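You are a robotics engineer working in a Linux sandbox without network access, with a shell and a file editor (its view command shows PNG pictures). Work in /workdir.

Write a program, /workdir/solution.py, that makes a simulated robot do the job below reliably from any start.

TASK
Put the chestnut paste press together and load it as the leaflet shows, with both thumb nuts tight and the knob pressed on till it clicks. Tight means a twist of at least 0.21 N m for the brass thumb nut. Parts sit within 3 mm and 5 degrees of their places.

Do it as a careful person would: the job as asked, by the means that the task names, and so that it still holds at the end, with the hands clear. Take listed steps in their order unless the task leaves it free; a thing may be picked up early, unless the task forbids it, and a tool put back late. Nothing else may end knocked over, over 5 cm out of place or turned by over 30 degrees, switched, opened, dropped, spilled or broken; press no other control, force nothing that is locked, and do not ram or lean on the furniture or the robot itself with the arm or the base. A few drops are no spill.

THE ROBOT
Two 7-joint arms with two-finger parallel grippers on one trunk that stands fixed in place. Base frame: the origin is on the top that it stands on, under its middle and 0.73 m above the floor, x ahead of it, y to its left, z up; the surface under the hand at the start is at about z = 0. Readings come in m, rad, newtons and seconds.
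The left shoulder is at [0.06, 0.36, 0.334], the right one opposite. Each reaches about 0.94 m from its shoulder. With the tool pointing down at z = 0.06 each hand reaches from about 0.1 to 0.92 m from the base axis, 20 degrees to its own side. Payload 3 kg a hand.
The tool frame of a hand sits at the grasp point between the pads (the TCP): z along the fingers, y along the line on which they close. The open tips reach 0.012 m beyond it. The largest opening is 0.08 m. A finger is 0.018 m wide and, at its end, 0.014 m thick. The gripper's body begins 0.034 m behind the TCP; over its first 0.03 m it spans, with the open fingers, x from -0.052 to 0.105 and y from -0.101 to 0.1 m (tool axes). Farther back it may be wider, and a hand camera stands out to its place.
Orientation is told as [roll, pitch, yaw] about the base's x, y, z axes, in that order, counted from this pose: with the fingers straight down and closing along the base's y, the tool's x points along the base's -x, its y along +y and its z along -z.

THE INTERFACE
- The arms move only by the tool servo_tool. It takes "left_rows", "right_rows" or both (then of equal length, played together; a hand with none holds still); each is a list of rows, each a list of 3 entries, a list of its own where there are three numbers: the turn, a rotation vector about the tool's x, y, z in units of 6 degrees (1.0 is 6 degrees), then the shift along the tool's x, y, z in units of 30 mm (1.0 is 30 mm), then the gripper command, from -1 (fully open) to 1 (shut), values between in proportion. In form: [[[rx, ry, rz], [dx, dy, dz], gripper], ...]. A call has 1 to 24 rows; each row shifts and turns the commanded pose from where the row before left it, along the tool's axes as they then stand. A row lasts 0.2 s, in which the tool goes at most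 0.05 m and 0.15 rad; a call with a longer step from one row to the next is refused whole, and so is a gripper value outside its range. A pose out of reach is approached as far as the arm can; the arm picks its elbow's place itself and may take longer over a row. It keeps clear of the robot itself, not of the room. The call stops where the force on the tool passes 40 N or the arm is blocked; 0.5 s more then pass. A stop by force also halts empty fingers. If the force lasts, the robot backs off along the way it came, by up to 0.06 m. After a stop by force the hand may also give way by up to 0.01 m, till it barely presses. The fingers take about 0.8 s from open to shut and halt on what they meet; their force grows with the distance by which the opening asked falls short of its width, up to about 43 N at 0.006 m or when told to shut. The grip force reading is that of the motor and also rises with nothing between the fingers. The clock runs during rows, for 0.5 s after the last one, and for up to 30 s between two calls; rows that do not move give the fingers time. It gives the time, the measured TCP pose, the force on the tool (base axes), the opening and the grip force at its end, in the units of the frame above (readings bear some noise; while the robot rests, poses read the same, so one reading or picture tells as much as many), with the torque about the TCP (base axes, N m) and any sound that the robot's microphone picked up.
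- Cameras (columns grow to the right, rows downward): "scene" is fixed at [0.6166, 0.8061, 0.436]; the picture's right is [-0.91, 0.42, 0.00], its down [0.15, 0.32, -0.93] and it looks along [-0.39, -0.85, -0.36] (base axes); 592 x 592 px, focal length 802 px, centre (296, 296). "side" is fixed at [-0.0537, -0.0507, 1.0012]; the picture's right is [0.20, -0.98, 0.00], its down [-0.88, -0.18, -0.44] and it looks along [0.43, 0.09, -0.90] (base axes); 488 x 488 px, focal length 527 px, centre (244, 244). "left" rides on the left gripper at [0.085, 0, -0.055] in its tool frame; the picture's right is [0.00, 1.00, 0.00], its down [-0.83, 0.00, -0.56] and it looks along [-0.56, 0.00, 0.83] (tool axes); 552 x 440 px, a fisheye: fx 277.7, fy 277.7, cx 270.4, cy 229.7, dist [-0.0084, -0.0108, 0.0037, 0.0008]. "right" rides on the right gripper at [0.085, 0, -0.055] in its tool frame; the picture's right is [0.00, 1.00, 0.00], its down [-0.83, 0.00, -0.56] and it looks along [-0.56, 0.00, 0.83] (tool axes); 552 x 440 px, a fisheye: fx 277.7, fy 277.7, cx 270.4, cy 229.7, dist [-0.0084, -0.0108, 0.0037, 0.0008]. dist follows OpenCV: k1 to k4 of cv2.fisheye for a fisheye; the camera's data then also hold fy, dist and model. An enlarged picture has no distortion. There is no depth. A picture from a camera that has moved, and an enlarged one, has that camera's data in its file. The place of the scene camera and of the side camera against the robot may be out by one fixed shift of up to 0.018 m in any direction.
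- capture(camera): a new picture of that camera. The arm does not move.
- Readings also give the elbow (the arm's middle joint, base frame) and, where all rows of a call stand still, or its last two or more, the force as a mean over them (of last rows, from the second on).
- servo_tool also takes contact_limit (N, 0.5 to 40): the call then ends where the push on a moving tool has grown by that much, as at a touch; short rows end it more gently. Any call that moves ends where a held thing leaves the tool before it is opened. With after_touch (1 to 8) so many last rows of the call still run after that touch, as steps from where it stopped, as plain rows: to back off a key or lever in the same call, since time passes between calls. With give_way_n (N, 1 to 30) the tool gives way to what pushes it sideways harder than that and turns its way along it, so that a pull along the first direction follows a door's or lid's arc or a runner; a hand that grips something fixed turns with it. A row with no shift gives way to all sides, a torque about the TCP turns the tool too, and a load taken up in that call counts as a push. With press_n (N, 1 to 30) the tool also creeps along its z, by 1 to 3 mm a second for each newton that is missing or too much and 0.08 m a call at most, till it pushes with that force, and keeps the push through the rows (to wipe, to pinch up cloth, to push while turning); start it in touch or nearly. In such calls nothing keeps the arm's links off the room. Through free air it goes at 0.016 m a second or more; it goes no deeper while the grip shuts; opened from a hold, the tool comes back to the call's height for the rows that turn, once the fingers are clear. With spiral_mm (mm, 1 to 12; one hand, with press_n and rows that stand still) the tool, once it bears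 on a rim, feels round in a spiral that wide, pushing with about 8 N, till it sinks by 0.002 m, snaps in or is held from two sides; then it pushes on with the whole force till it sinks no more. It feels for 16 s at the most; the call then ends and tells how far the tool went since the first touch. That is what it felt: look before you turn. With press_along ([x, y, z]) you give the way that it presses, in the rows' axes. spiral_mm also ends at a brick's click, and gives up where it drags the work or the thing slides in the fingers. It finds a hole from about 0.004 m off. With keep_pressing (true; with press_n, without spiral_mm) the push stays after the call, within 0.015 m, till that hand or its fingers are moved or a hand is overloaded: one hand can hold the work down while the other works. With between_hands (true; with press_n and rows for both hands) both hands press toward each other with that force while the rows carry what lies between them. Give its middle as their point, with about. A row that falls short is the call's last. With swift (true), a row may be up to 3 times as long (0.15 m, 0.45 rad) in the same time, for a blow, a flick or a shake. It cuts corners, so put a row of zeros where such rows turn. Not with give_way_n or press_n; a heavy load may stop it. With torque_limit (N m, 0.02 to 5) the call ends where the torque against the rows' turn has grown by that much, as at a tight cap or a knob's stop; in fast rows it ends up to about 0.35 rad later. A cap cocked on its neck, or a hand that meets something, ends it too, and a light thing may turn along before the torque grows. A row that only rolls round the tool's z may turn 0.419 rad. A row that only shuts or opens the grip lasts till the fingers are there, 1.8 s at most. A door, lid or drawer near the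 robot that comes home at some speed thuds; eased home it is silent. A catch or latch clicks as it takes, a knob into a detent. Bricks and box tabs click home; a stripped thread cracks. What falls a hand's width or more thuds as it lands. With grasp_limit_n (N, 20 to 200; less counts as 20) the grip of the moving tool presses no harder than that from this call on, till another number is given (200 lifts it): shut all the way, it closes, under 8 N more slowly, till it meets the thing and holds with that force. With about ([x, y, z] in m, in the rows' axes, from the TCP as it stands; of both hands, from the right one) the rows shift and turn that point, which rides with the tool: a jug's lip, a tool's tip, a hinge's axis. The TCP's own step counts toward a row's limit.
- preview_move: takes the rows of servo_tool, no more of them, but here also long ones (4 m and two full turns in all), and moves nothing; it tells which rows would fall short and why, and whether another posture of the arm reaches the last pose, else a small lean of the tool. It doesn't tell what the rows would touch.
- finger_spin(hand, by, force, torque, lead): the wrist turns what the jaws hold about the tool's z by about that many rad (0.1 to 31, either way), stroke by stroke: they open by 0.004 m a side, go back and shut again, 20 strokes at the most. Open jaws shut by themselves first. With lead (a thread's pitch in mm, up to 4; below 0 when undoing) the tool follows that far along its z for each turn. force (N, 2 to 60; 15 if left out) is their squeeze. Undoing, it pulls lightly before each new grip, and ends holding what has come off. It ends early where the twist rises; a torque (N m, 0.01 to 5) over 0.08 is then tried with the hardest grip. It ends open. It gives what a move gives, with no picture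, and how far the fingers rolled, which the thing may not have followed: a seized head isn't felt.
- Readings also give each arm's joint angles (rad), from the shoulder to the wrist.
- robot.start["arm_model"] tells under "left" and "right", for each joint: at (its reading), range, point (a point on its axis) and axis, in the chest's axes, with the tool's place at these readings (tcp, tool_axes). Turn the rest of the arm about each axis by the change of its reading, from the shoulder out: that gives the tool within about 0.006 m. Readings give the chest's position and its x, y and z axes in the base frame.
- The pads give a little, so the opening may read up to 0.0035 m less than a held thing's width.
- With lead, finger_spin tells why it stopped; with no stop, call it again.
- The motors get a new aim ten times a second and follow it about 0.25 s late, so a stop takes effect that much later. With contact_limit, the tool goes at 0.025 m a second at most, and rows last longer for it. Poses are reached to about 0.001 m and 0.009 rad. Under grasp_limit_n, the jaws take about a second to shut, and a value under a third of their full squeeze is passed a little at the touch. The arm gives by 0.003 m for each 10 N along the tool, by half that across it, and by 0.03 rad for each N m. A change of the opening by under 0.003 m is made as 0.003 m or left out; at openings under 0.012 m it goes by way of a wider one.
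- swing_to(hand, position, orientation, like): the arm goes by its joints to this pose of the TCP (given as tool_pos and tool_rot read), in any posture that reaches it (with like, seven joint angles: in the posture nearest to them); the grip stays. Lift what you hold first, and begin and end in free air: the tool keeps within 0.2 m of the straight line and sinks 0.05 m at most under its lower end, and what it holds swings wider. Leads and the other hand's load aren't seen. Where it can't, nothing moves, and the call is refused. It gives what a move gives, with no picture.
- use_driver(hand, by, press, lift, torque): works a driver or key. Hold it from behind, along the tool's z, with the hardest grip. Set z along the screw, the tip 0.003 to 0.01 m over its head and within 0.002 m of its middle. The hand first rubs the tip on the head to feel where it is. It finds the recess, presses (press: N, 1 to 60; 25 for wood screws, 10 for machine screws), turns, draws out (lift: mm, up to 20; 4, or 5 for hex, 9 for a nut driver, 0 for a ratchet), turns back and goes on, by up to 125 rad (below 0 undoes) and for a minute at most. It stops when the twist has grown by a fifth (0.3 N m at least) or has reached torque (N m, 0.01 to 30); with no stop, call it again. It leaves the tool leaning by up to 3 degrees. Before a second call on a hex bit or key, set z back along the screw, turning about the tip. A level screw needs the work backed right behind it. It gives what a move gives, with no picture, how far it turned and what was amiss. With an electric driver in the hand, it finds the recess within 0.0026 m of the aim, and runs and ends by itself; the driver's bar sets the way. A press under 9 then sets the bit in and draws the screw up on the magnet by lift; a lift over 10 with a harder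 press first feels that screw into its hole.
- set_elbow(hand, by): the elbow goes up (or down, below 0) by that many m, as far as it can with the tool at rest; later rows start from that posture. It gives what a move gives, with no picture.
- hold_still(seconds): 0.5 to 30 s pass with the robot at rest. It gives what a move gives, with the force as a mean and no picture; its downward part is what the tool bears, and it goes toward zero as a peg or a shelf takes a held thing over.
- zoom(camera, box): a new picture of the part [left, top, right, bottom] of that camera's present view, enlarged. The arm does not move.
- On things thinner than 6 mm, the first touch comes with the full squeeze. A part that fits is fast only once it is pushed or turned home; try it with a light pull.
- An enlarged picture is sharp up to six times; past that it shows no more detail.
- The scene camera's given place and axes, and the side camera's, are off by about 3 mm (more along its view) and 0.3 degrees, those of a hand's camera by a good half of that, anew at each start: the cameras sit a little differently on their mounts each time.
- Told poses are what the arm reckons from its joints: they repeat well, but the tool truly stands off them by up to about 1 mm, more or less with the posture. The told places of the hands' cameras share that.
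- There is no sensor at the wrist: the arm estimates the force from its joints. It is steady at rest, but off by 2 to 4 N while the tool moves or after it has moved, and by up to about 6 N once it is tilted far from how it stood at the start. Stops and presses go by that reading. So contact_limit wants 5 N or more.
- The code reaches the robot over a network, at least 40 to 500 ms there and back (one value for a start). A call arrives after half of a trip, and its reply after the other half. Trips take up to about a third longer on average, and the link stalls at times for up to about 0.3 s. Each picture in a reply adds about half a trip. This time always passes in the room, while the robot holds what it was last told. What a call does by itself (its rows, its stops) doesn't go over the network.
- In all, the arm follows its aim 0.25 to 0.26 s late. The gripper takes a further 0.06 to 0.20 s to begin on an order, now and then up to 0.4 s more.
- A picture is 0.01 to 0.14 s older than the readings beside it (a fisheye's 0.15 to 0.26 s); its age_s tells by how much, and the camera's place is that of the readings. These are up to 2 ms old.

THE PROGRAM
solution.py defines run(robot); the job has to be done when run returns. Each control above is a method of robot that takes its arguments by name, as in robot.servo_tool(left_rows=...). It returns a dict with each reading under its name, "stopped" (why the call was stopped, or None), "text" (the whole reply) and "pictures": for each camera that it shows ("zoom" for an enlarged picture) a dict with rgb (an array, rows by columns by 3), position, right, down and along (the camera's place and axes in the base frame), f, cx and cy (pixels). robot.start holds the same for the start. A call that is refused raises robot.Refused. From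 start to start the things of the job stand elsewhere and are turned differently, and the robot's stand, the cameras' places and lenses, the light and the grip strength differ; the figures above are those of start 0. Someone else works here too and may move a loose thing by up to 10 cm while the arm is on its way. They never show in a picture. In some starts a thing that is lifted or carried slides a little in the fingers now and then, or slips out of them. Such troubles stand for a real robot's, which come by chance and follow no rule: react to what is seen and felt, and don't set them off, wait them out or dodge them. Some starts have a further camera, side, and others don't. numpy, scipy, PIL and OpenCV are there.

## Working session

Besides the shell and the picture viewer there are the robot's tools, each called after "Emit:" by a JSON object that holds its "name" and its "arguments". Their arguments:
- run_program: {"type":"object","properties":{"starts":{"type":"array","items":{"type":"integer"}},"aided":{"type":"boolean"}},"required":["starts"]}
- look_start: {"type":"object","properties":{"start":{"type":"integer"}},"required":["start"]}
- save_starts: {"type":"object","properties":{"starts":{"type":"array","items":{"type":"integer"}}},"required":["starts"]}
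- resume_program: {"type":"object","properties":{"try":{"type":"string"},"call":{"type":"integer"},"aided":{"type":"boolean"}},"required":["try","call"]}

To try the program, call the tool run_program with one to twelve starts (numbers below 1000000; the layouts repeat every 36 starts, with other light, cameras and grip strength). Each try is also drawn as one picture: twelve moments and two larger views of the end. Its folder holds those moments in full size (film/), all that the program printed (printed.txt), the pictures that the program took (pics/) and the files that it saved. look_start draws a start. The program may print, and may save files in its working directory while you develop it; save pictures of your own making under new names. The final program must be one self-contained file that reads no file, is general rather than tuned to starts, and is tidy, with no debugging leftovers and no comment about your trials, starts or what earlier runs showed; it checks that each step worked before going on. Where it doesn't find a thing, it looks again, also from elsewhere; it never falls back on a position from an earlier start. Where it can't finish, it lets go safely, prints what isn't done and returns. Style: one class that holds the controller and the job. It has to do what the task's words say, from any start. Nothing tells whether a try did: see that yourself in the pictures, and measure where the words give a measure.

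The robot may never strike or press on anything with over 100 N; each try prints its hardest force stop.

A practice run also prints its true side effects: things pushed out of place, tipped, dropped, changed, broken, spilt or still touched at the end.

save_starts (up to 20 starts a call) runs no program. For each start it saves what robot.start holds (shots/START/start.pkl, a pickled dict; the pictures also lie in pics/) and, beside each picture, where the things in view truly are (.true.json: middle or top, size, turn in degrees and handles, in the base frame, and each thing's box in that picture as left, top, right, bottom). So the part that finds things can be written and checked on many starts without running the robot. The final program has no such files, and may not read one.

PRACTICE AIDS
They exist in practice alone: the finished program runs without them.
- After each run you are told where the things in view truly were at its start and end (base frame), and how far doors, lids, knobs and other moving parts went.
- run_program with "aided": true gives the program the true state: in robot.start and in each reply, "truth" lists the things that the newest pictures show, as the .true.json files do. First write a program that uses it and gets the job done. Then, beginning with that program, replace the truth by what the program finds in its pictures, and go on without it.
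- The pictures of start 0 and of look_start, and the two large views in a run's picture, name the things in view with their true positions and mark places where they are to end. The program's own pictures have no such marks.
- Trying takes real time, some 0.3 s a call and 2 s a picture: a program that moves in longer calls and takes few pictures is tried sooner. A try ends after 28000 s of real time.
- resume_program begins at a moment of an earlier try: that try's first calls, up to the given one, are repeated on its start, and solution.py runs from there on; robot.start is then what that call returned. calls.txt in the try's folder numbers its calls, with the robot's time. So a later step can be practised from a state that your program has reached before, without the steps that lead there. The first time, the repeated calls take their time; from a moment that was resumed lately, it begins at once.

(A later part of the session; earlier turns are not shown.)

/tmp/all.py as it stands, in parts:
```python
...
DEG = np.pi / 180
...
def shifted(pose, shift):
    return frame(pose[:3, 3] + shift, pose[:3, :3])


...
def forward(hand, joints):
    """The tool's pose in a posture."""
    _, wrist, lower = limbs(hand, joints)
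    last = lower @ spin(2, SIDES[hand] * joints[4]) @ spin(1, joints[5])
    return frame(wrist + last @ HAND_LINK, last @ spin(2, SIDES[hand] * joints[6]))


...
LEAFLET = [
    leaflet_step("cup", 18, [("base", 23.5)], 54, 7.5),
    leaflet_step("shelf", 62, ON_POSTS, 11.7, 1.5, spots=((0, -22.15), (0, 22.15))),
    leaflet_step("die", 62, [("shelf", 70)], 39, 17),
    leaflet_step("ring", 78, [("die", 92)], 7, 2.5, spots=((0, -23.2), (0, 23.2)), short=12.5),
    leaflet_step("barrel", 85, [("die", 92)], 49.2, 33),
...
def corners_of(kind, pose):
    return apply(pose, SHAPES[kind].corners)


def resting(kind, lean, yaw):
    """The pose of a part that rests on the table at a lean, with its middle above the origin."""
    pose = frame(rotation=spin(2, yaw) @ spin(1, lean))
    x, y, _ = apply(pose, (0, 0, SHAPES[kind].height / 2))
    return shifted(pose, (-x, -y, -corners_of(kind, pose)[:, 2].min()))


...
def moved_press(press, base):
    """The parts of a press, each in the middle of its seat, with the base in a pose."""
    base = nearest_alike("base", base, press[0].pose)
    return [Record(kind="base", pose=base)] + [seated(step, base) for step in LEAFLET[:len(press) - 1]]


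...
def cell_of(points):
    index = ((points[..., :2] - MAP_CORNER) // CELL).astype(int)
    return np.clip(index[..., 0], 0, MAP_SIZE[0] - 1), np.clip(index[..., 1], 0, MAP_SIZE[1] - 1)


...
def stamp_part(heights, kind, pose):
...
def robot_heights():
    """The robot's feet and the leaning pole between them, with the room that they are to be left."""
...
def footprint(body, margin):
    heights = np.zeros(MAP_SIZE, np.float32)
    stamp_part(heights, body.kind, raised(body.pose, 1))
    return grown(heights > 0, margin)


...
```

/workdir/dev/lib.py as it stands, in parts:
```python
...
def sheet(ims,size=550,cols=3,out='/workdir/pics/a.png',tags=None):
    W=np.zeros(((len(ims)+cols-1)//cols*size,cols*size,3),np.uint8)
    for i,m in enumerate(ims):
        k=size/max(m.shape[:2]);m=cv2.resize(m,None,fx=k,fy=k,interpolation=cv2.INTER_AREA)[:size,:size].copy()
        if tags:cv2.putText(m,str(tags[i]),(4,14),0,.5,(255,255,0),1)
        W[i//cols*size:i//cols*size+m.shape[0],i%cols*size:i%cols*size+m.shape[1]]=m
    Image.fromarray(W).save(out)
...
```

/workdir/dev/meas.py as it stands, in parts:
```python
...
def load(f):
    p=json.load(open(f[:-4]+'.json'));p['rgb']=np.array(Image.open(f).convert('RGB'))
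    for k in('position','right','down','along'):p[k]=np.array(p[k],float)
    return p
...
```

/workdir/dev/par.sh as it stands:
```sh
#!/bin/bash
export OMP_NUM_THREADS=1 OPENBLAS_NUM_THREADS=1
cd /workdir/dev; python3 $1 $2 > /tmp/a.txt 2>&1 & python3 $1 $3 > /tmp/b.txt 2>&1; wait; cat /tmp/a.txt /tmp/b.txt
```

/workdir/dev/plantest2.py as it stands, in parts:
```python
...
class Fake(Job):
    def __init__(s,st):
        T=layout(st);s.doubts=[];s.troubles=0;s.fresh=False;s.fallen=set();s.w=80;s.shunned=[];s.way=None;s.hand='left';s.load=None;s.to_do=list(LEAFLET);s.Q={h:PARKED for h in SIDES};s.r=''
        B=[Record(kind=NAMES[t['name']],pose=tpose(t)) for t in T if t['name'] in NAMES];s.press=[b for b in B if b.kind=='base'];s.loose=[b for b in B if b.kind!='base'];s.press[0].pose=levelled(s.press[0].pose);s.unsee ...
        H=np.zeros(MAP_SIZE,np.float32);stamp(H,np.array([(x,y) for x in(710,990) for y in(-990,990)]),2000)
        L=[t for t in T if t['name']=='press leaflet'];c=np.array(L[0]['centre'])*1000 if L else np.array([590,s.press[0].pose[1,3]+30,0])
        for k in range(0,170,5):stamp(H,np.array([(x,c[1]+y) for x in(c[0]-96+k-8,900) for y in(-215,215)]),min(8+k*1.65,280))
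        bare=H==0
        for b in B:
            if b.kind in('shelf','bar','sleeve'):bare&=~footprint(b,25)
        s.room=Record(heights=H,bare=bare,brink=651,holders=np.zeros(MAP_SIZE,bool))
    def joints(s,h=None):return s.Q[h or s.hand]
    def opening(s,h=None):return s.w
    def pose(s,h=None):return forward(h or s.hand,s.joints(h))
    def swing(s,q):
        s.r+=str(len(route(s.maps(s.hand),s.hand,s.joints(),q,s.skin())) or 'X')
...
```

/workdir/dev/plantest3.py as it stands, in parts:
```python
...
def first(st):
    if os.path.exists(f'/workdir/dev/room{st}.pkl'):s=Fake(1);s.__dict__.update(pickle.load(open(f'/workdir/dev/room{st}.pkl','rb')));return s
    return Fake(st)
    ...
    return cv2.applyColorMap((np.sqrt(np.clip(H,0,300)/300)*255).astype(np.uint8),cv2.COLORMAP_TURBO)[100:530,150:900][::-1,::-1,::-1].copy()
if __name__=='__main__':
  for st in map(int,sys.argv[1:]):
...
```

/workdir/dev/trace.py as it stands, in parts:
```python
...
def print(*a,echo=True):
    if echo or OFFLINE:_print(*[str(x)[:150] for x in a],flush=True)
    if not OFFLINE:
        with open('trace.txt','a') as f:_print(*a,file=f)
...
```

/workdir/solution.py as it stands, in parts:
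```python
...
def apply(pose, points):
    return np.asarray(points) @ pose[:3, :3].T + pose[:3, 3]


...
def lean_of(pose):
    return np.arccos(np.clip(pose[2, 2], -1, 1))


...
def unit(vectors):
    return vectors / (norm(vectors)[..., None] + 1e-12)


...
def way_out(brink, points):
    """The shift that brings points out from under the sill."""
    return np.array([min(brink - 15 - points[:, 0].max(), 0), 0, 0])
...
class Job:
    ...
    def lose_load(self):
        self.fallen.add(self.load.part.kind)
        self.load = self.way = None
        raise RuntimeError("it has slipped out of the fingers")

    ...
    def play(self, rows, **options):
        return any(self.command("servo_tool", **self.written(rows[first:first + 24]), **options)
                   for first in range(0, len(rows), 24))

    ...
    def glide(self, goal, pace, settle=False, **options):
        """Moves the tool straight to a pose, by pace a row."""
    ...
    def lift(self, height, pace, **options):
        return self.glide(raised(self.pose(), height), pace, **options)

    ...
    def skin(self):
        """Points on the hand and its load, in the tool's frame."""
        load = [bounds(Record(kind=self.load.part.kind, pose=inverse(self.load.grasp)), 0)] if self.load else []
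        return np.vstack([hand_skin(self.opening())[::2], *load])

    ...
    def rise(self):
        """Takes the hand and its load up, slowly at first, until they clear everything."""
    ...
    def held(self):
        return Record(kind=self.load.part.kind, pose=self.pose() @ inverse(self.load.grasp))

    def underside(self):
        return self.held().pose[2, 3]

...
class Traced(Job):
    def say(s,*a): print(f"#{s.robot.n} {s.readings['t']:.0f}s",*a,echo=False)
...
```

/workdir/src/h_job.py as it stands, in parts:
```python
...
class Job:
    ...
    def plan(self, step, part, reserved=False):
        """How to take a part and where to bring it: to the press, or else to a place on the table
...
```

```bash
cd /workdir && cat src/e_vision.py src/f_find.py
```

```text
# ----------------------------------------------------------------------------------------------
# Pictures
# ----------------------------------------------------------------------------------------------

def told_eye(picture):
    """The camera's pose as the robot tells it."""
    axes = Rotation.from_matrix(np.c_[picture["right"], picture["down"], picture["along"]])
    return frame(1000 * np.array(picture["position"]), axes.as_matrix())


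def lens_of(picture):
    return Record(focus=np.array([picture["f"], picture.get("fy", picture["f"])]),
                  centre=np.array([picture["cx"], picture["cy"]]) - 0.5,
                  bends=picture.get("dist"), size=np.array(picture["rgb"].shape[1::-1]))


def through(lens, points):
    """The pixels at which points, given in the camera's axes, appear."""
    flat, depth = points[..., :2], np.maximum(points[..., 2:], 1)
    if lens.bends is None:
        return flat / depth * lens.focus.astype(points.dtype) + lens.centre.astype(points.dtype)
    angle = np.arctan2(norm(flat)[..., None], depth)
    bent = angle * np.polyval([*lens.bends[::-1], 1], angle ** 2)
    return unit(flat) * bent * lens.focus + lens.centre


def project(view, points):
    return through(view.lens, apply(inverse(view.eye), points))


def sample(image, pixels):
    """An image at any array of pixels; zero outside it."""
    flat = pixels.astype(np.float32).reshape(-1, 2)
    table = np.pad(flat, ((0, 1000 - len(flat) % 1000), (0, 0))).reshape(-1, 1000, 2)
    found = cv2.remap(image, table, None, cv2.INTER_LINEAR).reshape(-1, *image.shape[2:])
    return found[:len(flat)].reshape(pixels.shape[:-1] + image.shape[2:])


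def view_of(picture, tool, mount):
    """A picture of a hand camera, with what is worked out from it once."""
    rgb = cv2.GaussianBlur(picture["rgb"].astype(np.float32), (0, 0), 0.8)
    slope = (cv2.Sobel(rgb, -1, 1, 0) + 1j * cv2.Sobel(rgb, -1, 0, 1)) / 8
    power = (abs(slope) ** 2).sum(2)
    grain = np.sqrt(np.percentile(power[power > 0], 35))
    grain_lines = -(slope ** 2).sum(2) / (power + (3 * grain + 1) ** 2)
    view = Record(rgb=rgb, tints=tints_of(rgb), grain=grain, lines=np.dstack([grain_lines.real, grain_lines.imag]),
                  fields={}, matches={}, lens=lens_of(picture), tool=tool, eye=tool @ mount,
                  open=np.zeros(rgb.shape[:2], np.uint8))
    view.open[3:-3, 3:-3] = 1
    return view


def tints_of(rgb):
    """Brightness, greenness and warmth of each pixel, against those of the green table."""
    red, green, blue = np.log(cv2.GaussianBlur(rgb, (0, 0), 1) + 10).transpose(2, 0, 1)
    tints = np.dstack([green, green - (red + blue) / 2, red - blue])
    greenish = tints[(tints[..., 1] > 0.045) & (tints[..., 1] < 0.13) & (tints[..., 2] < 0.4)]
    return tints - (np.median(greenish, 0) if len(greenish) > 3000 else np.float32([5, 0.08, 0.05]))


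def mask_hand(view, opening):
    for box in finger_boxes(opening) + [(-31, 31, y, y + 40, -50, -33) for y in range(-100, 100, 40)]:
        corners = project(view, apply(view.tool, box_skin(box, 15)))
        cv2.fillConvexPoly(view.open, cv2.convexHull(np.clip(corners, -3000, 3000).astype(np.int32)), 0)


def in_sight(view, points):
    """Whether points lie in the picture and not behind the hand."""
    return sample(view.open, project(view, points)) > 0


# ----------------------------------------------------------------------------------------------
# Fitting the parts' edges to pictures
# ----------------------------------------------------------------------------------------------

def outline_edges(form, eye):
    """The lines along which turned bodies curve out of an eye's sight."""
    edges = []
    for x, outline in form.lathes:
        bearing, distance = np.arctan2(eye[1], eye[0] - x), np.hypot(eye[1], eye[0] - x)
        for (r0, z0), (r1, z1) in zip(outline, outline[1:] + outline[:1]):
            if abs(z1 - z0) > 3 and r0 and r1:
                level = r0 + (r1 - r0) * (eye[2] - z0) / (z1 - z0)
                if abs(level) < distance:
                    for angle in bearing + np.array([1, -1]) * np.arccos(level / distance):
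                        c, s = np.cos(angle), np.sin(angle)
                        edges.append(line_edge((x + r0 * c, r0 * s, z0), (x + r1 * c, r1 * s, z1)))
    return edges


def hidden_by(body, points, eye, skin=0.25):
    """Whether a body lies between points and the eye."""
    form = SHAPES[body.kind]
    local = inverse(body.pose)
    start = apply(local, points)
    way = apply(local, eye) - start + 1e-9
    hidden = np.zeros(len(points), bool)
    if form.slab:
        a, b, _, top = form.slab
        cuts = (np.array([[(-a, -b, 0)], [(a, b, top)]]) + [[[skin]], [[-skin]]] - start) / way
        enter, leave = np.maximum(cuts.min(0).max(1), 0), np.minimum(cuts.max(0).min(1), 1)
        ends = start[:, :2] + np.array([enter, leave])[..., None] * way[:, :2]
        hidden = enter < leave
        for x, radius in form.holes:
            hidden &= norm(ends - (x, 0)).max(0) > radius + skin
    for x, inner, outer, low, high in form.tubes:
        flat = start[:, :2] - (x, 0)
        cuts = np.clip((np.array([[low + skin], [high - skin]]) - start[:, 2]) / way[:, 2], 0, 1)
        nearest = np.clip(-(flat * way[:, :2]).sum(1) / (way[:, :2] ** 2).sum(1), cuts.min(0), cuts.max(0))
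        radii = norm(flat + np.array([nearest, *cuts])[..., None] * way[:, :2])
        hidden |= ((cuts[0] != cuts[1]) & (radii[0] < outer - skin)
                   & (radii[1:].max(0) > (inner + skin if inner else -1)))
    return hidden


def carried(pose, edges):
    return np.c_[apply(pose, edges[:, :3]), edges[:, 3:] @ pose[:3, :3].T]


def edges_seen(body, eye, others=()):
    """The edges of a body that nothing hides from an eye. The clear barrel shows all of its own."""
    form = SHAPES[body.kind]
    edges = carried(body.pose, np.vstack([form.creases] + outline_edges(form, apply(inverse(body.pose), eye))))
    for other in [body] * (body.kind != "barrel") + [other for other in others if other is not body]:
        edges = edges[~hidden_by(other, edges[:, :3], eye)]
    return edges


def edges_shown(view, body, others=()):
    edges = edges_seen(body, view.eye[:3, 3], others)
    return edges[in_sight(view, edges[:, :3])]


def line_field(view, blur):
    """The direction of the picture's lines, blurred by some pixels, and where they are in sight."""
    blur = max(round(blur, 1), 0.3)
    if blur not in view.fields:
        field = np.dstack([cv2.GaussianBlur(view.lines, (0, 0), blur), np.ones_like(view.open)])
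        view.fields = {blur: (field * view.open[..., None]).astype(np.float32)}
    return view.fields[blur]


def agreement(view, edges, shifts, blur):
    """For each shift of some edges: how many of their points lie on like lines, and are in sight."""
    local = inverse(view.eye)
    points = apply(local, edges[:, :3]).astype(np.float32)
    moves = (shifts @ local[:3, :3].T).astype(np.float32)
    middle = points + moves.mean(0)
    runs = through(view.lens, middle + edges[:, 3:] @ local[:3, :3].T) - through(view.lens, middle)
    runs = (unit(runs) @ (1, 1j)) ** 2
    field = line_field(view, blur * view.lens.focus[0] / norm(middle.mean(0)))
    sums = []
    for some in np.array_split(moves, len(moves) // 4000 + 1):
        found = sample(field, through(view.lens, points + some[:, None]))
        sums.append(np.c_[found[..., 0] @ runs.real + found[..., 1] @ runs.imag, found[..., 2].sum(1)])
    return np.vstack(sums).T


def offsets_to_picture(view, edges, reach):
    """For each edge point: the way across the edge, how far the picture's edge lies along that way
    (looking about reach far) and how distinct it is."""
    points, runs = edges[:, :3], edges[:, 3:]
    rays = points - view.eye[:3, 3]
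    across = unit(np.cross(rays, runs))
    pixel = (norm(rays) / view.lens.focus[0])[:, None]
    width = max(reach / np.median(pixel), 1)
    steps = np.arange(-round(3 * width) - 1, round(3 * width) + 1.1, 0.5)
    paths = points[:, None] + (steps * pixel)[..., None] * across[:, None]
    shades = sum(sample(view.rgb, project(view, paths + (k * pixel * runs)[:, None])) for k in (-2, 0, 2)) / 3
    slope = norm(shades[:, 3:] - shades[:, :-3]) / 1.5
    before, here, after = slope[:, :-2], slope[:, 1:-1], slope[:, 2:]
    places = steps[1:-4] + 0.75 + 0.25 * (before - after) / np.minimum(before - 2 * here + after, -1e-6)
    strength = ((here >= before) & (here > after)) * here ** 2 / (here ** 2 + (3 * view.grain + 1) ** 2)
    rank = strength * (1 + 0.15 * np.log1p(here)) * np.exp(-0.5 * (places / width) ** 2)
    best = np.arange(len(points)), rank.argmax(1)
    found = np.clip(places[best], steps[0], steps[-1])
    return across, found * pixel[:, 0], strength[best] / (1 + (found / width) ** 2) ** 2


def group(bodies, spread):
    """Bodies that move as one. Spread is how far they may be off, in the first one's axes:
    along x, y and z, and about them in degrees."""
    return Record(bodies=bodies, spread=np.multiply(spread, (1, 1, 1, DEG, DEG, DEG)) + 1e-6, moved=np.zeros(6))


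def move_group(members, motion):
    pivot = members.bodies[0].pose
    change = pivot @ frame(motion[:3], turned(motion[3:])) @ inverse(pivot)
    for body in members.bodies:
        body.pose = change @ body.pose
    members.moved += motion


def fit(views, groups, others=(), reaches=(1.2, 0.9, 0.6, 0.45, 0.3, 0.25, 0.2, 0.2)):
    """Moves groups of bodies until their edges lie on those in the pictures."""
    bodies = list({id(body): body for members in groups for body in members.bodies}.values())
    spread = np.concatenate([members.spread for members in groups])
    sights = [(view, body, carried(inverse(body.pose), edges_shown(view, body, [*bodies, *others])))
              for view in views for body in bodies]
    for reach in reaches:
        rows = [np.diag(1 / spread)]
        wanted = [-np.concatenate([members.moved for members in groups]) / spread]
        for view, body, own_edges in sights:
            if not len(own_edges):
                continue
            edges = carried(body.pose, own_edges)
            across, offset, trust = offsets_to_picture(view, edges, reach)
            weight = np.sqrt(trust) / (0.5 + reach)
            effects = []
            for members in groups:
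                pivot = members.bodies[0].pose
                arm, way = apply(inverse(pivot), edges[:, :3]), across @ pivot[:3, :3]
                effects.append(np.c_[way, np.cross(arm, way)] * any(body is b for b in members.bodies))
            rows.append(np.hstack(effects) * weight[:, None])
            wanted.append(offset * weight)
        motions = np.linalg.lstsq(np.vstack(rows) * spread, np.concatenate(wanted), rcond=None)[0] * spread
        for members, motion in zip(groups, motions.reshape(-1, 6)):
            move_group(members, motion)


def best_shift(view, bodies, shifts, others=(), blur=0.3, stiffness=0.001):
    """The one of some shifts that lays bodies best on a picture; stiffness weighs against long ones."""
    scores = -stiffness * norm(shifts) ** 2
    edges = np.vstack([edges_shown(view, body, [*bodies, *others]) for body in bodies])
    if len(edges):
        scores += agreement(view, edges[::len(edges) // 400 + 1], shifts, blur)[0]
    return shifts[scores.argmax()]


def support(view, bodies, others=()):
    """The share of some bodies' edges that a picture bears out."""
    edges = np.vstack([edges_shown(view, body, [*bodies, *others]) for body in bodies])
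    return agreement(view, edges, np.zeros((1, 3)), 0)[0, 0] / (len(edges) + 20) if len(edges) else 0


def lattice(reach, spacing):
    """Points around the origin, as far as reach along x, y and z."""
    ticks = [np.arange(-(far // spacing), far // spacing + 1) * spacing for far in reach]
    return np.stack(np.meshgrid(*ticks, indexing="ij"), -1).reshape(-1, 3)


def mount_error(view):
    """How far the wide open pads appear from where they are, in the tool's axes."""
    pads = Record(kind="pads", pose=view.tool)
    shifts = lattice((9, 5, 9), 0.6) @ view.tool[:3, :3].T
    pads.pose = shifted(pads.pose, best_shift(view, [pads], shifts))
    fit([view], [group([pads], (2, 2, 2, 0, 0, 0))], reaches=(0.6, 0.4, 0.3, 0.3, 0.3))
    return apply(inverse(view.tool), pads.pose[:3, 3])
# ----------------------------------------------------------------------------------------------
# Finding parts and obstacles
# ----------------------------------------------------------------------------------------------

def looks(probe, brightness, greenness, warmth, holder=0, leans=(), shiny=False, usual=0.65):
    """The ranges of a part's tints on a circle (radius, z) on top of it, the height of the holder
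    on which it may wait, and the other leans at which it may come to rest. A shiny part may also
    be white with glare."""
    return Record(probe=circle(*probe, count=9), rests=sorted({0, holder}), leans=np.multiply(leans, DEG),
                  shiny=shiny, usual=usual, ranges=np.array([brightness, greenness, warmth]).T)


PALE = (-0.3, 1), (-0.1, -0.04), (-0.1, 0.2)
WOOD = (-1.2, 0), (-0.21, -0.11), (0.2, 0.8)
BRASS = (-1, 1), (0.02, 0.13), (0.3, 0.85)
LOOKS = {
    "base": looks((46, 18), *PALE),
    "cup": looks((12, 2.4), (-1, 1), (-0.12, -0.04), (-0.1, 0.12), leans=[73, 180]),
    "shelf": looks((23, 8), *WOOD, holder=15),
    "die": looks((23, 16), *BRASS, leans=[120, 180], shiny=True),
    "ring": looks((23.5, 7), (-1.2, 0), (-0.45, -0.27), (0.6, 1.2)),
    "barrel": looks((22, 50), (-0.6, 0.6), (-0.05, 0.02), (-0.1, 0.08), leans=[90], usual=0.4),
    "paste": looks((10, 35), (-0.8, 0.3), (-0.07, 0), (0.45, 0.85), holder=4, leans=[10, 90]),
    "piston": looks((13, 12), *PALE, leans=[102]),
    "sleeve": looks((6.8, 82), *PALE, holder=12, leans=[90]),
    "bar": looks((14, 10), *WOOD, holder=15),
    "bush": looks((11, 18), *PALE, leans=[62, 90, 180]),
    "nut": looks((9.5, 14), *BRASS, leans=[90, 180], shiny=True),
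    "knob": looks((10, 23), (-1.8, -0.35), (-0.12, -0.06), (-0.08, 0.12), leans=[62, 90, 180]),
}
PERCHES = (9, 18)
PRESS_SPREAD = (2, 2, 1, 0.2, 0.2, 1)
SEAT_PLAY = lattice((2.4, 2.4, 0), 0.25)


def tint_match(view, kind, probes):
    """How well the colour on some circles of points suits a kind of part, from 0 to 1."""
    if kind not in view.matches:
        off = (view.tints - np.clip(view.tints, *LOOKS[kind].ranges)) * np.float32([4, 40, 10])
        glare = (view.rgb[..., 0] > 235) * np.float32(0.8 * LOOKS[kind].shiny)
        view.matches = {kind: np.maximum(np.exp(-(off ** 2).sum(2)), glare)}
    return sample(view.matches[kind], project(view, probes)).mean(-1)


def probe_shown(view, body, others):
    """The points of a body's colour probe that lie in a picture and behind no other body."""
    points = apply(body.pose, LOOKS[body.kind].probe)
    for other in others if body.kind != "base" else []:
        points = points[~hidden_by(other, points, view.eye[:3, 3])]
    return points[in_sight(view, points)]


def likeness(views, body, others=()):
    """How well edges and colour in the pictures bear a body out, from 0 to 1."""
    total, count, tints = 0, 0, []
    for view in views:
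        edges = edges_shown(view, body, others)
        if len(edges):
            total += agreement(view, edges, np.zeros((1, 3)), 0)[0, 0]
            count += len(edges)
            probe = probe_shown(view, body, others)
            tints += [tint_match(view, body.kind, probe)] if len(probe) > 2 else []
    if not tints:
        return 0
    return total / (count + 0.03 * len(SHAPES[body.kind].creases)) * np.sqrt((max(tints) + np.mean(tints)) / 2)


def rough_places(views, kind, lean, places, spacing, count):
    """The likeliest of some places for a part that rests at a lean, as poses."""
    on_side = FALLEN < lean < UPSIDE_DOWN
    yaws = range(0, 180, 5) if SHAPES[kind].slab else range(0, 360, 8 if on_side else 45 if 0 < lean < FALLEN else 360)
    stances = [resting(kind, lean, yaw * DEG) for yaw in yaws]
    probe = (circle(3, apply(stances[0], (0, 0, SHAPES[kind].height / 2))[2], count=9) if on_side
             else apply(stances[0], LOOKS[kind].probe))
    seen = [in_sight(view, places + probe.mean(0)) for view in views]
    tints = np.zeros(len(places))
    for view, part in zip(views, seen):
        tints[part] = np.maximum(tints[part], tint_match(view, kind, places[part, None] + probe))
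    sums = np.zeros((len(stances), 2, len(places)))
    patches = places[:, 0] // 120 * 100 + places[:, 1] // 120
    for view, part in zip(views, seen):
        part = part & (tints > 0.45)
        for patch in np.unique(patches[part]):
            some = np.flatnonzero(part & (patches == patch))
            middle = places[some].mean(0)
            for stance, total in zip(stances, sums):
                edges = edges_seen(Record(kind=kind, pose=shifted(stance, middle)), view.eye[:3, 3])
                edges = edges[np.linspace(0, len(edges) - 1, 120).astype(int)]
                total[:, some] += agreement(view, edges, places[some] - middle, spacing / 2)
    scores = np.sqrt(tints) * sums[:, 0] / (sums[:, 1] + 20)
    best, poses = scores.max(0), []
    while len(poses) < count and best.max(initial=0) > 0.02:
        at = best.argmax()
        poses.append(shifted(stances[scores[:, at].argmax()], places[at]))
        best[norm(places[:, :2] - places[at, :2]) < 12] = 0
    return poses


def find(views, kind, allowed, rests):
    """The parts of a kind that may be on the allowed cells of the map, resting at a height and a lean."""
    found = []
    for z, lean in rests:
        stride = 2 if SHAPES[kind].slab or lean or z in PERCHES else 1
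        places = cell_middles(z)[::stride, ::stride][allowed[::stride, ::stride]]
        for pose in rough_places(views, kind, lean, places, stride * CELL, 4):
            body = Record(kind=kind, pose=pose)
            sway, swivel = 4 * (lean > 0 or z in PERCHES), 3 if SHAPES[kind].slab else 0
            for _ in range(2 if sway else 0):
                fit(views, [group([body], (4, 4, 4, 6, 6, swivel))], reaches=(4, 4, 3, 3, 2))
            fit(views, [group([body], (3, 3, 2, sway, sway, swivel))], reaches=(2, 2, 1.5, 1, 1))
            body.likeness = likeness(views, body) / (1 + ((body.pose[2, 3] + 1 - pose[2, 3]) / 18) ** 2)
            found.append(body)
    return found


def settled(part):
    """A part's pose, brought onto the table or its holder if it was seen close to one of them."""
    lowest = corners_of(part.kind, part.pose)[:, 2].min() if lean_of(part.pose) > 4 * DEG else part.pose[2, 3]
    sag = min((rest - lowest for rest in LOOKS[part.kind].rests), key=abs)
    return raised(part.pose, sag if sag > -5 else 0)


def sighted(view, part, others, least):
    """A part's pose as one close picture shows it; None if its likeness there is under least,
    unless its edges alone leave no doubt."""
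    seen = Record(kind=part.kind, pose=part.pose)
    if len(probe_shown(view, part, others)) < 5:
        return part.pose
    seen.pose = shifted(seen.pose, best_shift(view, [seen], lattice((8, 8, 0), 0.5), others))
    lean = 3 if part.kind == "paste" or lean_of(part.pose) > 4 * DEG else 0.3
    fit([view], [group([seen], (3, 3, 2, lean, lean, 2 if SHAPES[part.kind].slab else 0))], others)
    if likeness([view], seen, others) > least * LOOKS[part.kind].usual or support(view, [seen], others) > 0.5:
        return settled(seen)
    return None


def press_in(view, press, reach, others=()):
    """A press as one close picture shows it: the whole within reach of where it was, and each part
    within the play of its seat."""
    kept = moved_press(press, press[0].pose)
    shift = best_shift(view, kept, lattice((reach, reach, 0), reach / 8), others, reach / 12)
    slid = moved_press(press, shifted(press[0].pose, shift))
    for whole in (kept, slid):
        fit([view], [group(whole, PRESS_SPREAD)], others, reaches=(1.2, 0.9, 0.6, 0.45))
    seen = slid if support(view, slid, others) > 1.1 * support(view, kept, others) + 0.02 else kept
    for part in seen[:0:-1]:
        part.pose = shifted(part.pose, best_shift(view, [part], SEAT_PLAY, [*seen, *others], 0.2, 1))
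    plays = [group([part], play_of(part.kind)) for part in seen[1:]]
    fit([view], [group(seen, PRESS_SPREAD), *plays], others, reaches=(0.6, 0.45, 0.3, 0.25, 0.2, 0.2))
    return seen


def play_of(kind):
    lean = 1.5 if kind in ("paste", "piston", "knob") else 0
    return 0.5, 0.5, 0.4, lean, lean, 0.3 if SHAPES[kind].slab else 0


def table_mask(view):
    _, greenness, warmth = view.tints.transpose(2, 0, 1)
    mask = (abs(greenness) < 0.035) & (abs(warmth) < 0.22) & (view.rgb.max(2) < 220) & (view.open > 0)
    return cv2.morphologyEx(mask.astype(np.uint8), cv2.MORPH_OPEN, np.ones((5, 5), np.uint8))


def carved_heights(views):
    """How high things may be at most: where a picture shows the table, all in front of it is free."""
    heights = np.full(MAP_SIZE, TALLEST, np.float32)
    masks = [table_mask(view) for view in views]
    for z in (0, 8, 16, 25, 35, 50, 65, 80, 100, 125, 150, 180, 220):
        for view, mask in zip(views, masks):
            unknown = heights == TALLEST
            heights[unknown] = np.where(sample(mask, project(view, cell_middles(z)[unknown])), z, TALLEST)
    return heights


def room_of(views, holders):
    """The bare table, the walls and the window sill, the leaflets that lean back, and lesser things,
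    among them the holders that are known already."""
    heights = carved_heights(views)
    x, y, _ = cell_middles(0).transpose(2, 0, 1)
    bare = heights == 0
    ahead = (x > ROBOT_FRONT) & ~bare
    leaning = ahead & cv2.morphologyEx((~bare).astype(np.uint8), cv2.MORPH_OPEN, np.ones((85, 85))).astype(bool)
    leaning = grown(leaning, 12) & ahead
    foot = np.maximum.accumulate(np.where(leaning, -np.inf, x), 0)
    ramps = np.where(leaning, np.minimum(heights - LEAFLET_SLOPE * x, 12 - LEAFLET_SLOPE * foot), -np.inf)
    heights[leaning] = np.minimum(np.maximum.accumulate(ramps, 0) + LEAFLET_SLOPE * x, TALLEST)[leaning]
    heights[~ahead] = 0
    back = x[bare.sum(1) > 40].max()
    walls = (x > back - 5) | (y < y[:, bare.sum(0) > 15].min() + 5)
    heights[walls & (y > MAP_CORNER[1] + 20)] = 2000
    ground = ~leaning & ~walls
    return Record(heights=heights, brink=back - SILL_DEPTH, bare=bare, leaning=leaning, lesser=ahead & ground,
                  holders=holders, within=grown(bare, 90) & ground & (robot_heights() == 0))


def mask_leaflets(view, room):
    some = room.leaning & grown(room.bare, 170) & (room.heights <= TALLEST)
    points = cell_middles(0)[some] + np.outer(room.heights[some], (0, 0, 1))
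    pixels = np.round(project(view, points)).astype(int)
    pixels = pixels[((pixels >= 0) & (pixels < view.lens.size)).all(1)]
    cover = np.zeros_like(view.open)
    cover[pixels[:, 1], pixels[:, 0]] = 1
    view.open[cv2.morphologyEx(cover, cv2.MORPH_CLOSE, np.ones((15, 15))) > 0] = 0
    view.fields = {}


def footprint(body, margin):
    heights = np.zeros(MAP_SIZE, np.float32)
    stamp_part(heights, body.kind, raised(body.pose, 1))
    return grown(heights > 0, margin)


def take_out(room, part):
    """Takes a part out of the room's map and lowers what it rests on to the height of a holder."""
    own = footprint(part, 6)
    if corners_of(part.kind, part.pose)[:, 2].min() > 3 or part.kind == "paste":
        _, labels = cv2.connectedComponents(room.lesser.astype(np.uint8))
        room.holders |= room.lesser & np.isin(labels, labels[own]) & footprint(part, 60)
    else:
        room.bare |= own
    np.minimum(room.heights, HOLDER_TOP, out=room.heights, where=room.lesser & grown(room.holders, 10))
    room.heights[own & (room.heights <= TALLEST)] = 0
```

```bash
cd /workdir && python3 - <<'EOF'
p='dev/plantest2.py';s=open(p).read()
s=s.replace("    def opening(s,h=None):return s.w\n","    def opening(s,h=None):return s.w\n    def pose(s,h=None):return forward(h or s.hand,s.joints(h))\n")
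s=s.replace("s.doubts=[];","s.doubts=[];s.troubles=0;s.fresh=False;s.fallen=set();s.w=80;")
open(p,'w').write(s)
EOF
timeout 560 dev/par.sh falltest.py "1 2" "3 4"
```

```text
sleeve90 inf 8 [459. 340.] 3s; piston100 3 -12>88 L0 d0 121 1s; barrel90 inf 14 [ 407. -119.] 2s; paste90 12 -0>75 L15 d14 111 2s; die120 15 -14>63 L45 d3 111 2s; bush62 5 -30>32 L0 d0 121 2s; nut90 15 36>-39 L15 d16 121 1s; knob62 2 -12>50 L0 d0 121 2s; cup180 24 -24>66 L90 d3 121 2s; die180 25 -30>60 L90 d0 122 1s; bush180 30 -30>60 L90 d8 121 1s; nut180 inf 8 [526. -22.] 1s; knob180 32 -30>60 L90 d4 11 2s; 
sleeve90 6 -12>78 L0 d0 11 2s; piston100 40 -1>75 L25 d6 12 2s; barrel90 inf 14 [333. -63.] 2s; paste90 11 48>-42 L0 d11 111 2s; die120 21 -2>75 L45 d17 122 3s; bush62 3 -12>50 L0 d1 121 1s; nut90 61 48>48 L90 d0 11 2s; knob62 3 -12>50 L0 d0 121 2s; cup180 22 -24>66 L90 d3 11 2s; die180 26 -30>60 L90 d0 111 2s; bush180 29 -30>60 L90 d8 121 1s; nut180 30 -30>60 L90 d9 11 2s; knob180 28 -30>60 L90 d4 12 1s; 
sleeve90 7 36>-54 L0 d0 111 3s; piston100 inf 3 [ 464. -226.] 2s; barrel90 9 -30>45 L15 d0 12 2s; paste90 inf 4 [ 228. -289.] 2s; die120 12 -36>54 L30 d0 111 1s; bush62 3 -24>38 L0 d0 121 1s; nut90 10 -24>51 L15 d2 11 2s; knob62 5 -12>50 L0 d0 11 1s; cup180 23 -12>63 L105 d0 121 2s; die180 31 -24>66 L90 d3 11 1s; bush180 inf 10 [95. -5.] 1s; nut180 30 -24>51 L105 d0 121 1s; knob180 29 -30>60 L90 d4 121 1s; 
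sleeve90 inf 10 [568. 448.] 3s; piston100 inf 17 [ 207. -444.] 2s; barrel90 8 -36>54 L0 d0 122 2s; paste90 4 -30>60 L0 d1 121 1s; die120 56 22>24 L120 d0 122 6s; bush62 inf 17 [115. -71.] 1s; nut90 18 48>-27 L15 d1 121 2s; knob62 6 0>62 L0 d10 11 1s; cup180 22 -30>60 L90 d0 121 1s; die180 27 -30>60 L90 d0 111 1s; bush180 28 -30>60 L90 d8 121 1s; nut180 29 -30>60 L90 d9 121 1s; knob180 28 -30>60 L90 d4 111 1s; 
```

```bash
cd /workdir && cat > dev/fallcases.py <<'EOF'
from plantest3 import *
def case(kind,lean,seed):
    rng=np.random.default_rng(seed)
    st=rng.choice([3,4,5,6,7,8,9,10,12,14,17]);s=first(st);k=[x.kind for x in LEAFLET].index(kind)
    s.to_do=LEAFLET[k:];s.press=moved_press([s.press[0]]*(k+1),s.press[0].pose);s.loose=[p for p in s.loose if p.kind in[x.kind for x in s.to_do]]
    p=next(p for p in s.loose if p.kind==kind);x0=p.pose[:3,3]*(1,1,0)
    H=np.maximum(s.room.heights,robot_heights())
    for q in s.loose+s.press:
        if q is not p:stamp_part(H,q.kind,q.pose)
    while True:
        p.pose=shifted(resting(kind,lean*DEG,rng.uniform(0,6.28)),x0+np.r_[rng.normal(0,60,2),0])
        if not H[cell_of(corners_of(kind,p.pose))].any():break
    return s,LEAFLET[k],p
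if __name__=='__main__':
    ims=[]
    for kind,lean in [('sleeve',90),('piston',100),('barrel',90),('paste',90)]:
        r=[]
        for seed in range(16):
            s,step,p=case(kind,lean,seed);pl=s.plan(step,p);r.append('%.0f'%pl.cost)
            if pl.cost==np.inf:
                H=np.maximum(s.room.heights,robot_heights())
                for q in s.loose+s.press:stamp_part(H,q.kind,q.pose)
                im=cv2.applyColorMap((np.sqrt(np.clip(H,0,300)/300)*255).astype(np.uint8),cv2.COLORMAP_TURBO)[...,::-1].copy()
                im[footprint(p,0)]=255
                i,j=cell_of(p.pose[:3,3]);ims.append(cv2.resize(im[i-80:i+80,j-80:j+80][::-1,::-1].copy(),(320,320),interpolation=0))
        print(kind,r,flush=True)
    sheet(ims,(320,320),5)
EOF
cd dev && grep -n "def sheet" -A8 lib.py; timeout 560 python3 fallcases.py
```

```text
30:def sheet(ims,size=550,cols=3,out='/workdir/pics/a.png',tags=None):
31-    W=np.zeros(((len(ims)+cols-1)//cols*size,cols*size,3),np.uint8)
32-    for i,m in enumerate(ims):
33-        k=size/max(m.shape[:2]);m=cv2.resize(m,None,fx=k,fy=k,interpolation=cv2.INTER_AREA)[:size,:size].copy()
34-        if tags:cv2.putText(m,str(tags[i]),(4,14),0,.5,(255,255,0),1)
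35-        W[i//cols*size:i//cols*size+m.shape[0],i%cols*size:i%cols*size+m.shape[1]]=m
36-    Image.fromarray(W).save(out)
37-def closeups(runs=('012','013','016','022')):
38-    M=mounts(survey(0)[0])
sleeve ['6', 'inf', '6', '7', 'inf', 'inf', '3', 'inf', 'inf', '4', '4', '19', 'inf', '3', '15', '3']
piston ['inf', '3', '58', '3', '3', '2', '16', 'inf', '2', '55', '3', '11', '3', '15', '14', '8']
barrel ['inf', '6', '17', '4', '6', '5', '3', '8', '3', '3', '5', '4', 'inf', '8', '9', '8']
paste ['7', '4', '24', '5', '6', '4', '5', '4', '5', '8', 'inf', '4', '7', '7', '11', 'inf']Traceback (most recent call last):
  File "/workdir/dev/fallcases.py", line 27, in <module>
    sheet(ims,(320,320),5)
    ~~~~~^^^^^^^^^^^^^^^^^
  File "/workdir/dev/lib.py", line 31, in sheet
    W=np.zeros(((len(ims)+cols-1)//cols*size,cols*size,3),np.uint8)
TypeError: 'tuple' object cannot be interpreted as an integer
```

```bash
cd /workdir/dev && sed -i 's/sheet(ims,(320,320),5)/sheet(ims,320,4)/' fallcases.py && timeout 560 python3 fallcases.py >/dev/null
```

```text
(no output)
```

View /workdir/pics/a.png

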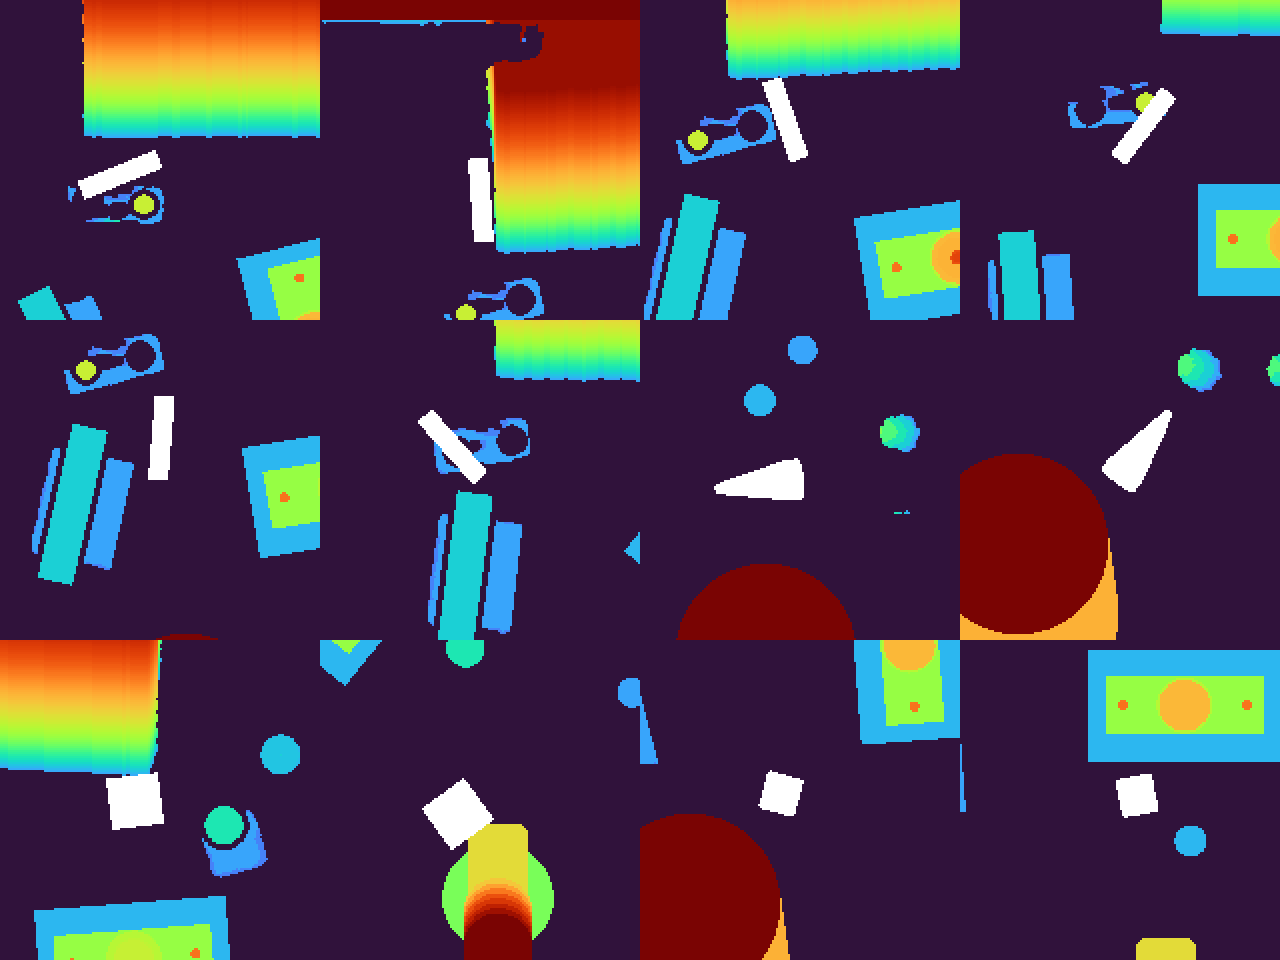

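```bash
cd /workdir && cat dev/e dev/log.sh; dev/e <<'EOF'
sub('T','''    def hover(s,way):
''','''    def rise(s):
        if s.load and not s.lost and s.load.part.kind in DROPS and lean_of(s.held().pose)<.3 and s.load.part.kind==s.to_do[0].kind and len(s.to_do) not in s.__dict__.setdefault('dropped',set()):
            s.dropped.add(len(s.to_do));rng=np.random.default_rng(int(s.readings['t']*100));h=rng.uniform(40,240);v=rng.uniform(0,25)*(h>170)
            points=apply(s.pose(),s.skin());s.lift(32,8);s.glide(shifted(s.pose(),way_out(s.room.brink,points)),8)
            if h>170:super().rise()
            else:s.lift(h-32,30)
            way=unit((np.array([400,0,0])-s.pose()[:3,3])*(1,1,0))*v@s.pose()[:3,:3]
            s.say('DROP',s.load.part.kind,'h %.0f v %.0f'%(s.underside(),v));s.asked[s.hand]=s.opening()+10
            try:s.play([((0,0,0.04*(v>0)),way)]*3)
            except RuntimeError:pass
            s.lose_load()
        return super().rise()
    def hover(s,way):
''')
sub('T','ONLY=99\n','ONLY=99\nDROPS=()\n')
EOF
sed -i "s/^DROPS=()/DROPS=('barrel','paste','piston','sleeve','bar','bush','nut','knob')/" solution.py; grep -n "^DROPS" solution.py
```

```text
#!/bin/bash
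cd /workdir/dev; (echo "from ed import sub"; cat) > /tmp/edit.py; PYTHONPATH=/workdir/dev python3 /tmp/edit.py && /workdir/dev/build.sh
#!/bin/bash
# compact log of a run: dev/log.sh 024 [pattern]
grep -v '   \. ' /workdir/runs/$1*/trace.txt -h | grep -E "${2:-.}" | sed -E 's/ +/ /g; s/\[ /[/g; s/ \| prior.*//' | cut -c1-${W:-150}
2156:DROPS=('barrel','paste','piston','sleeve','bar','bush','nut','knob')
```

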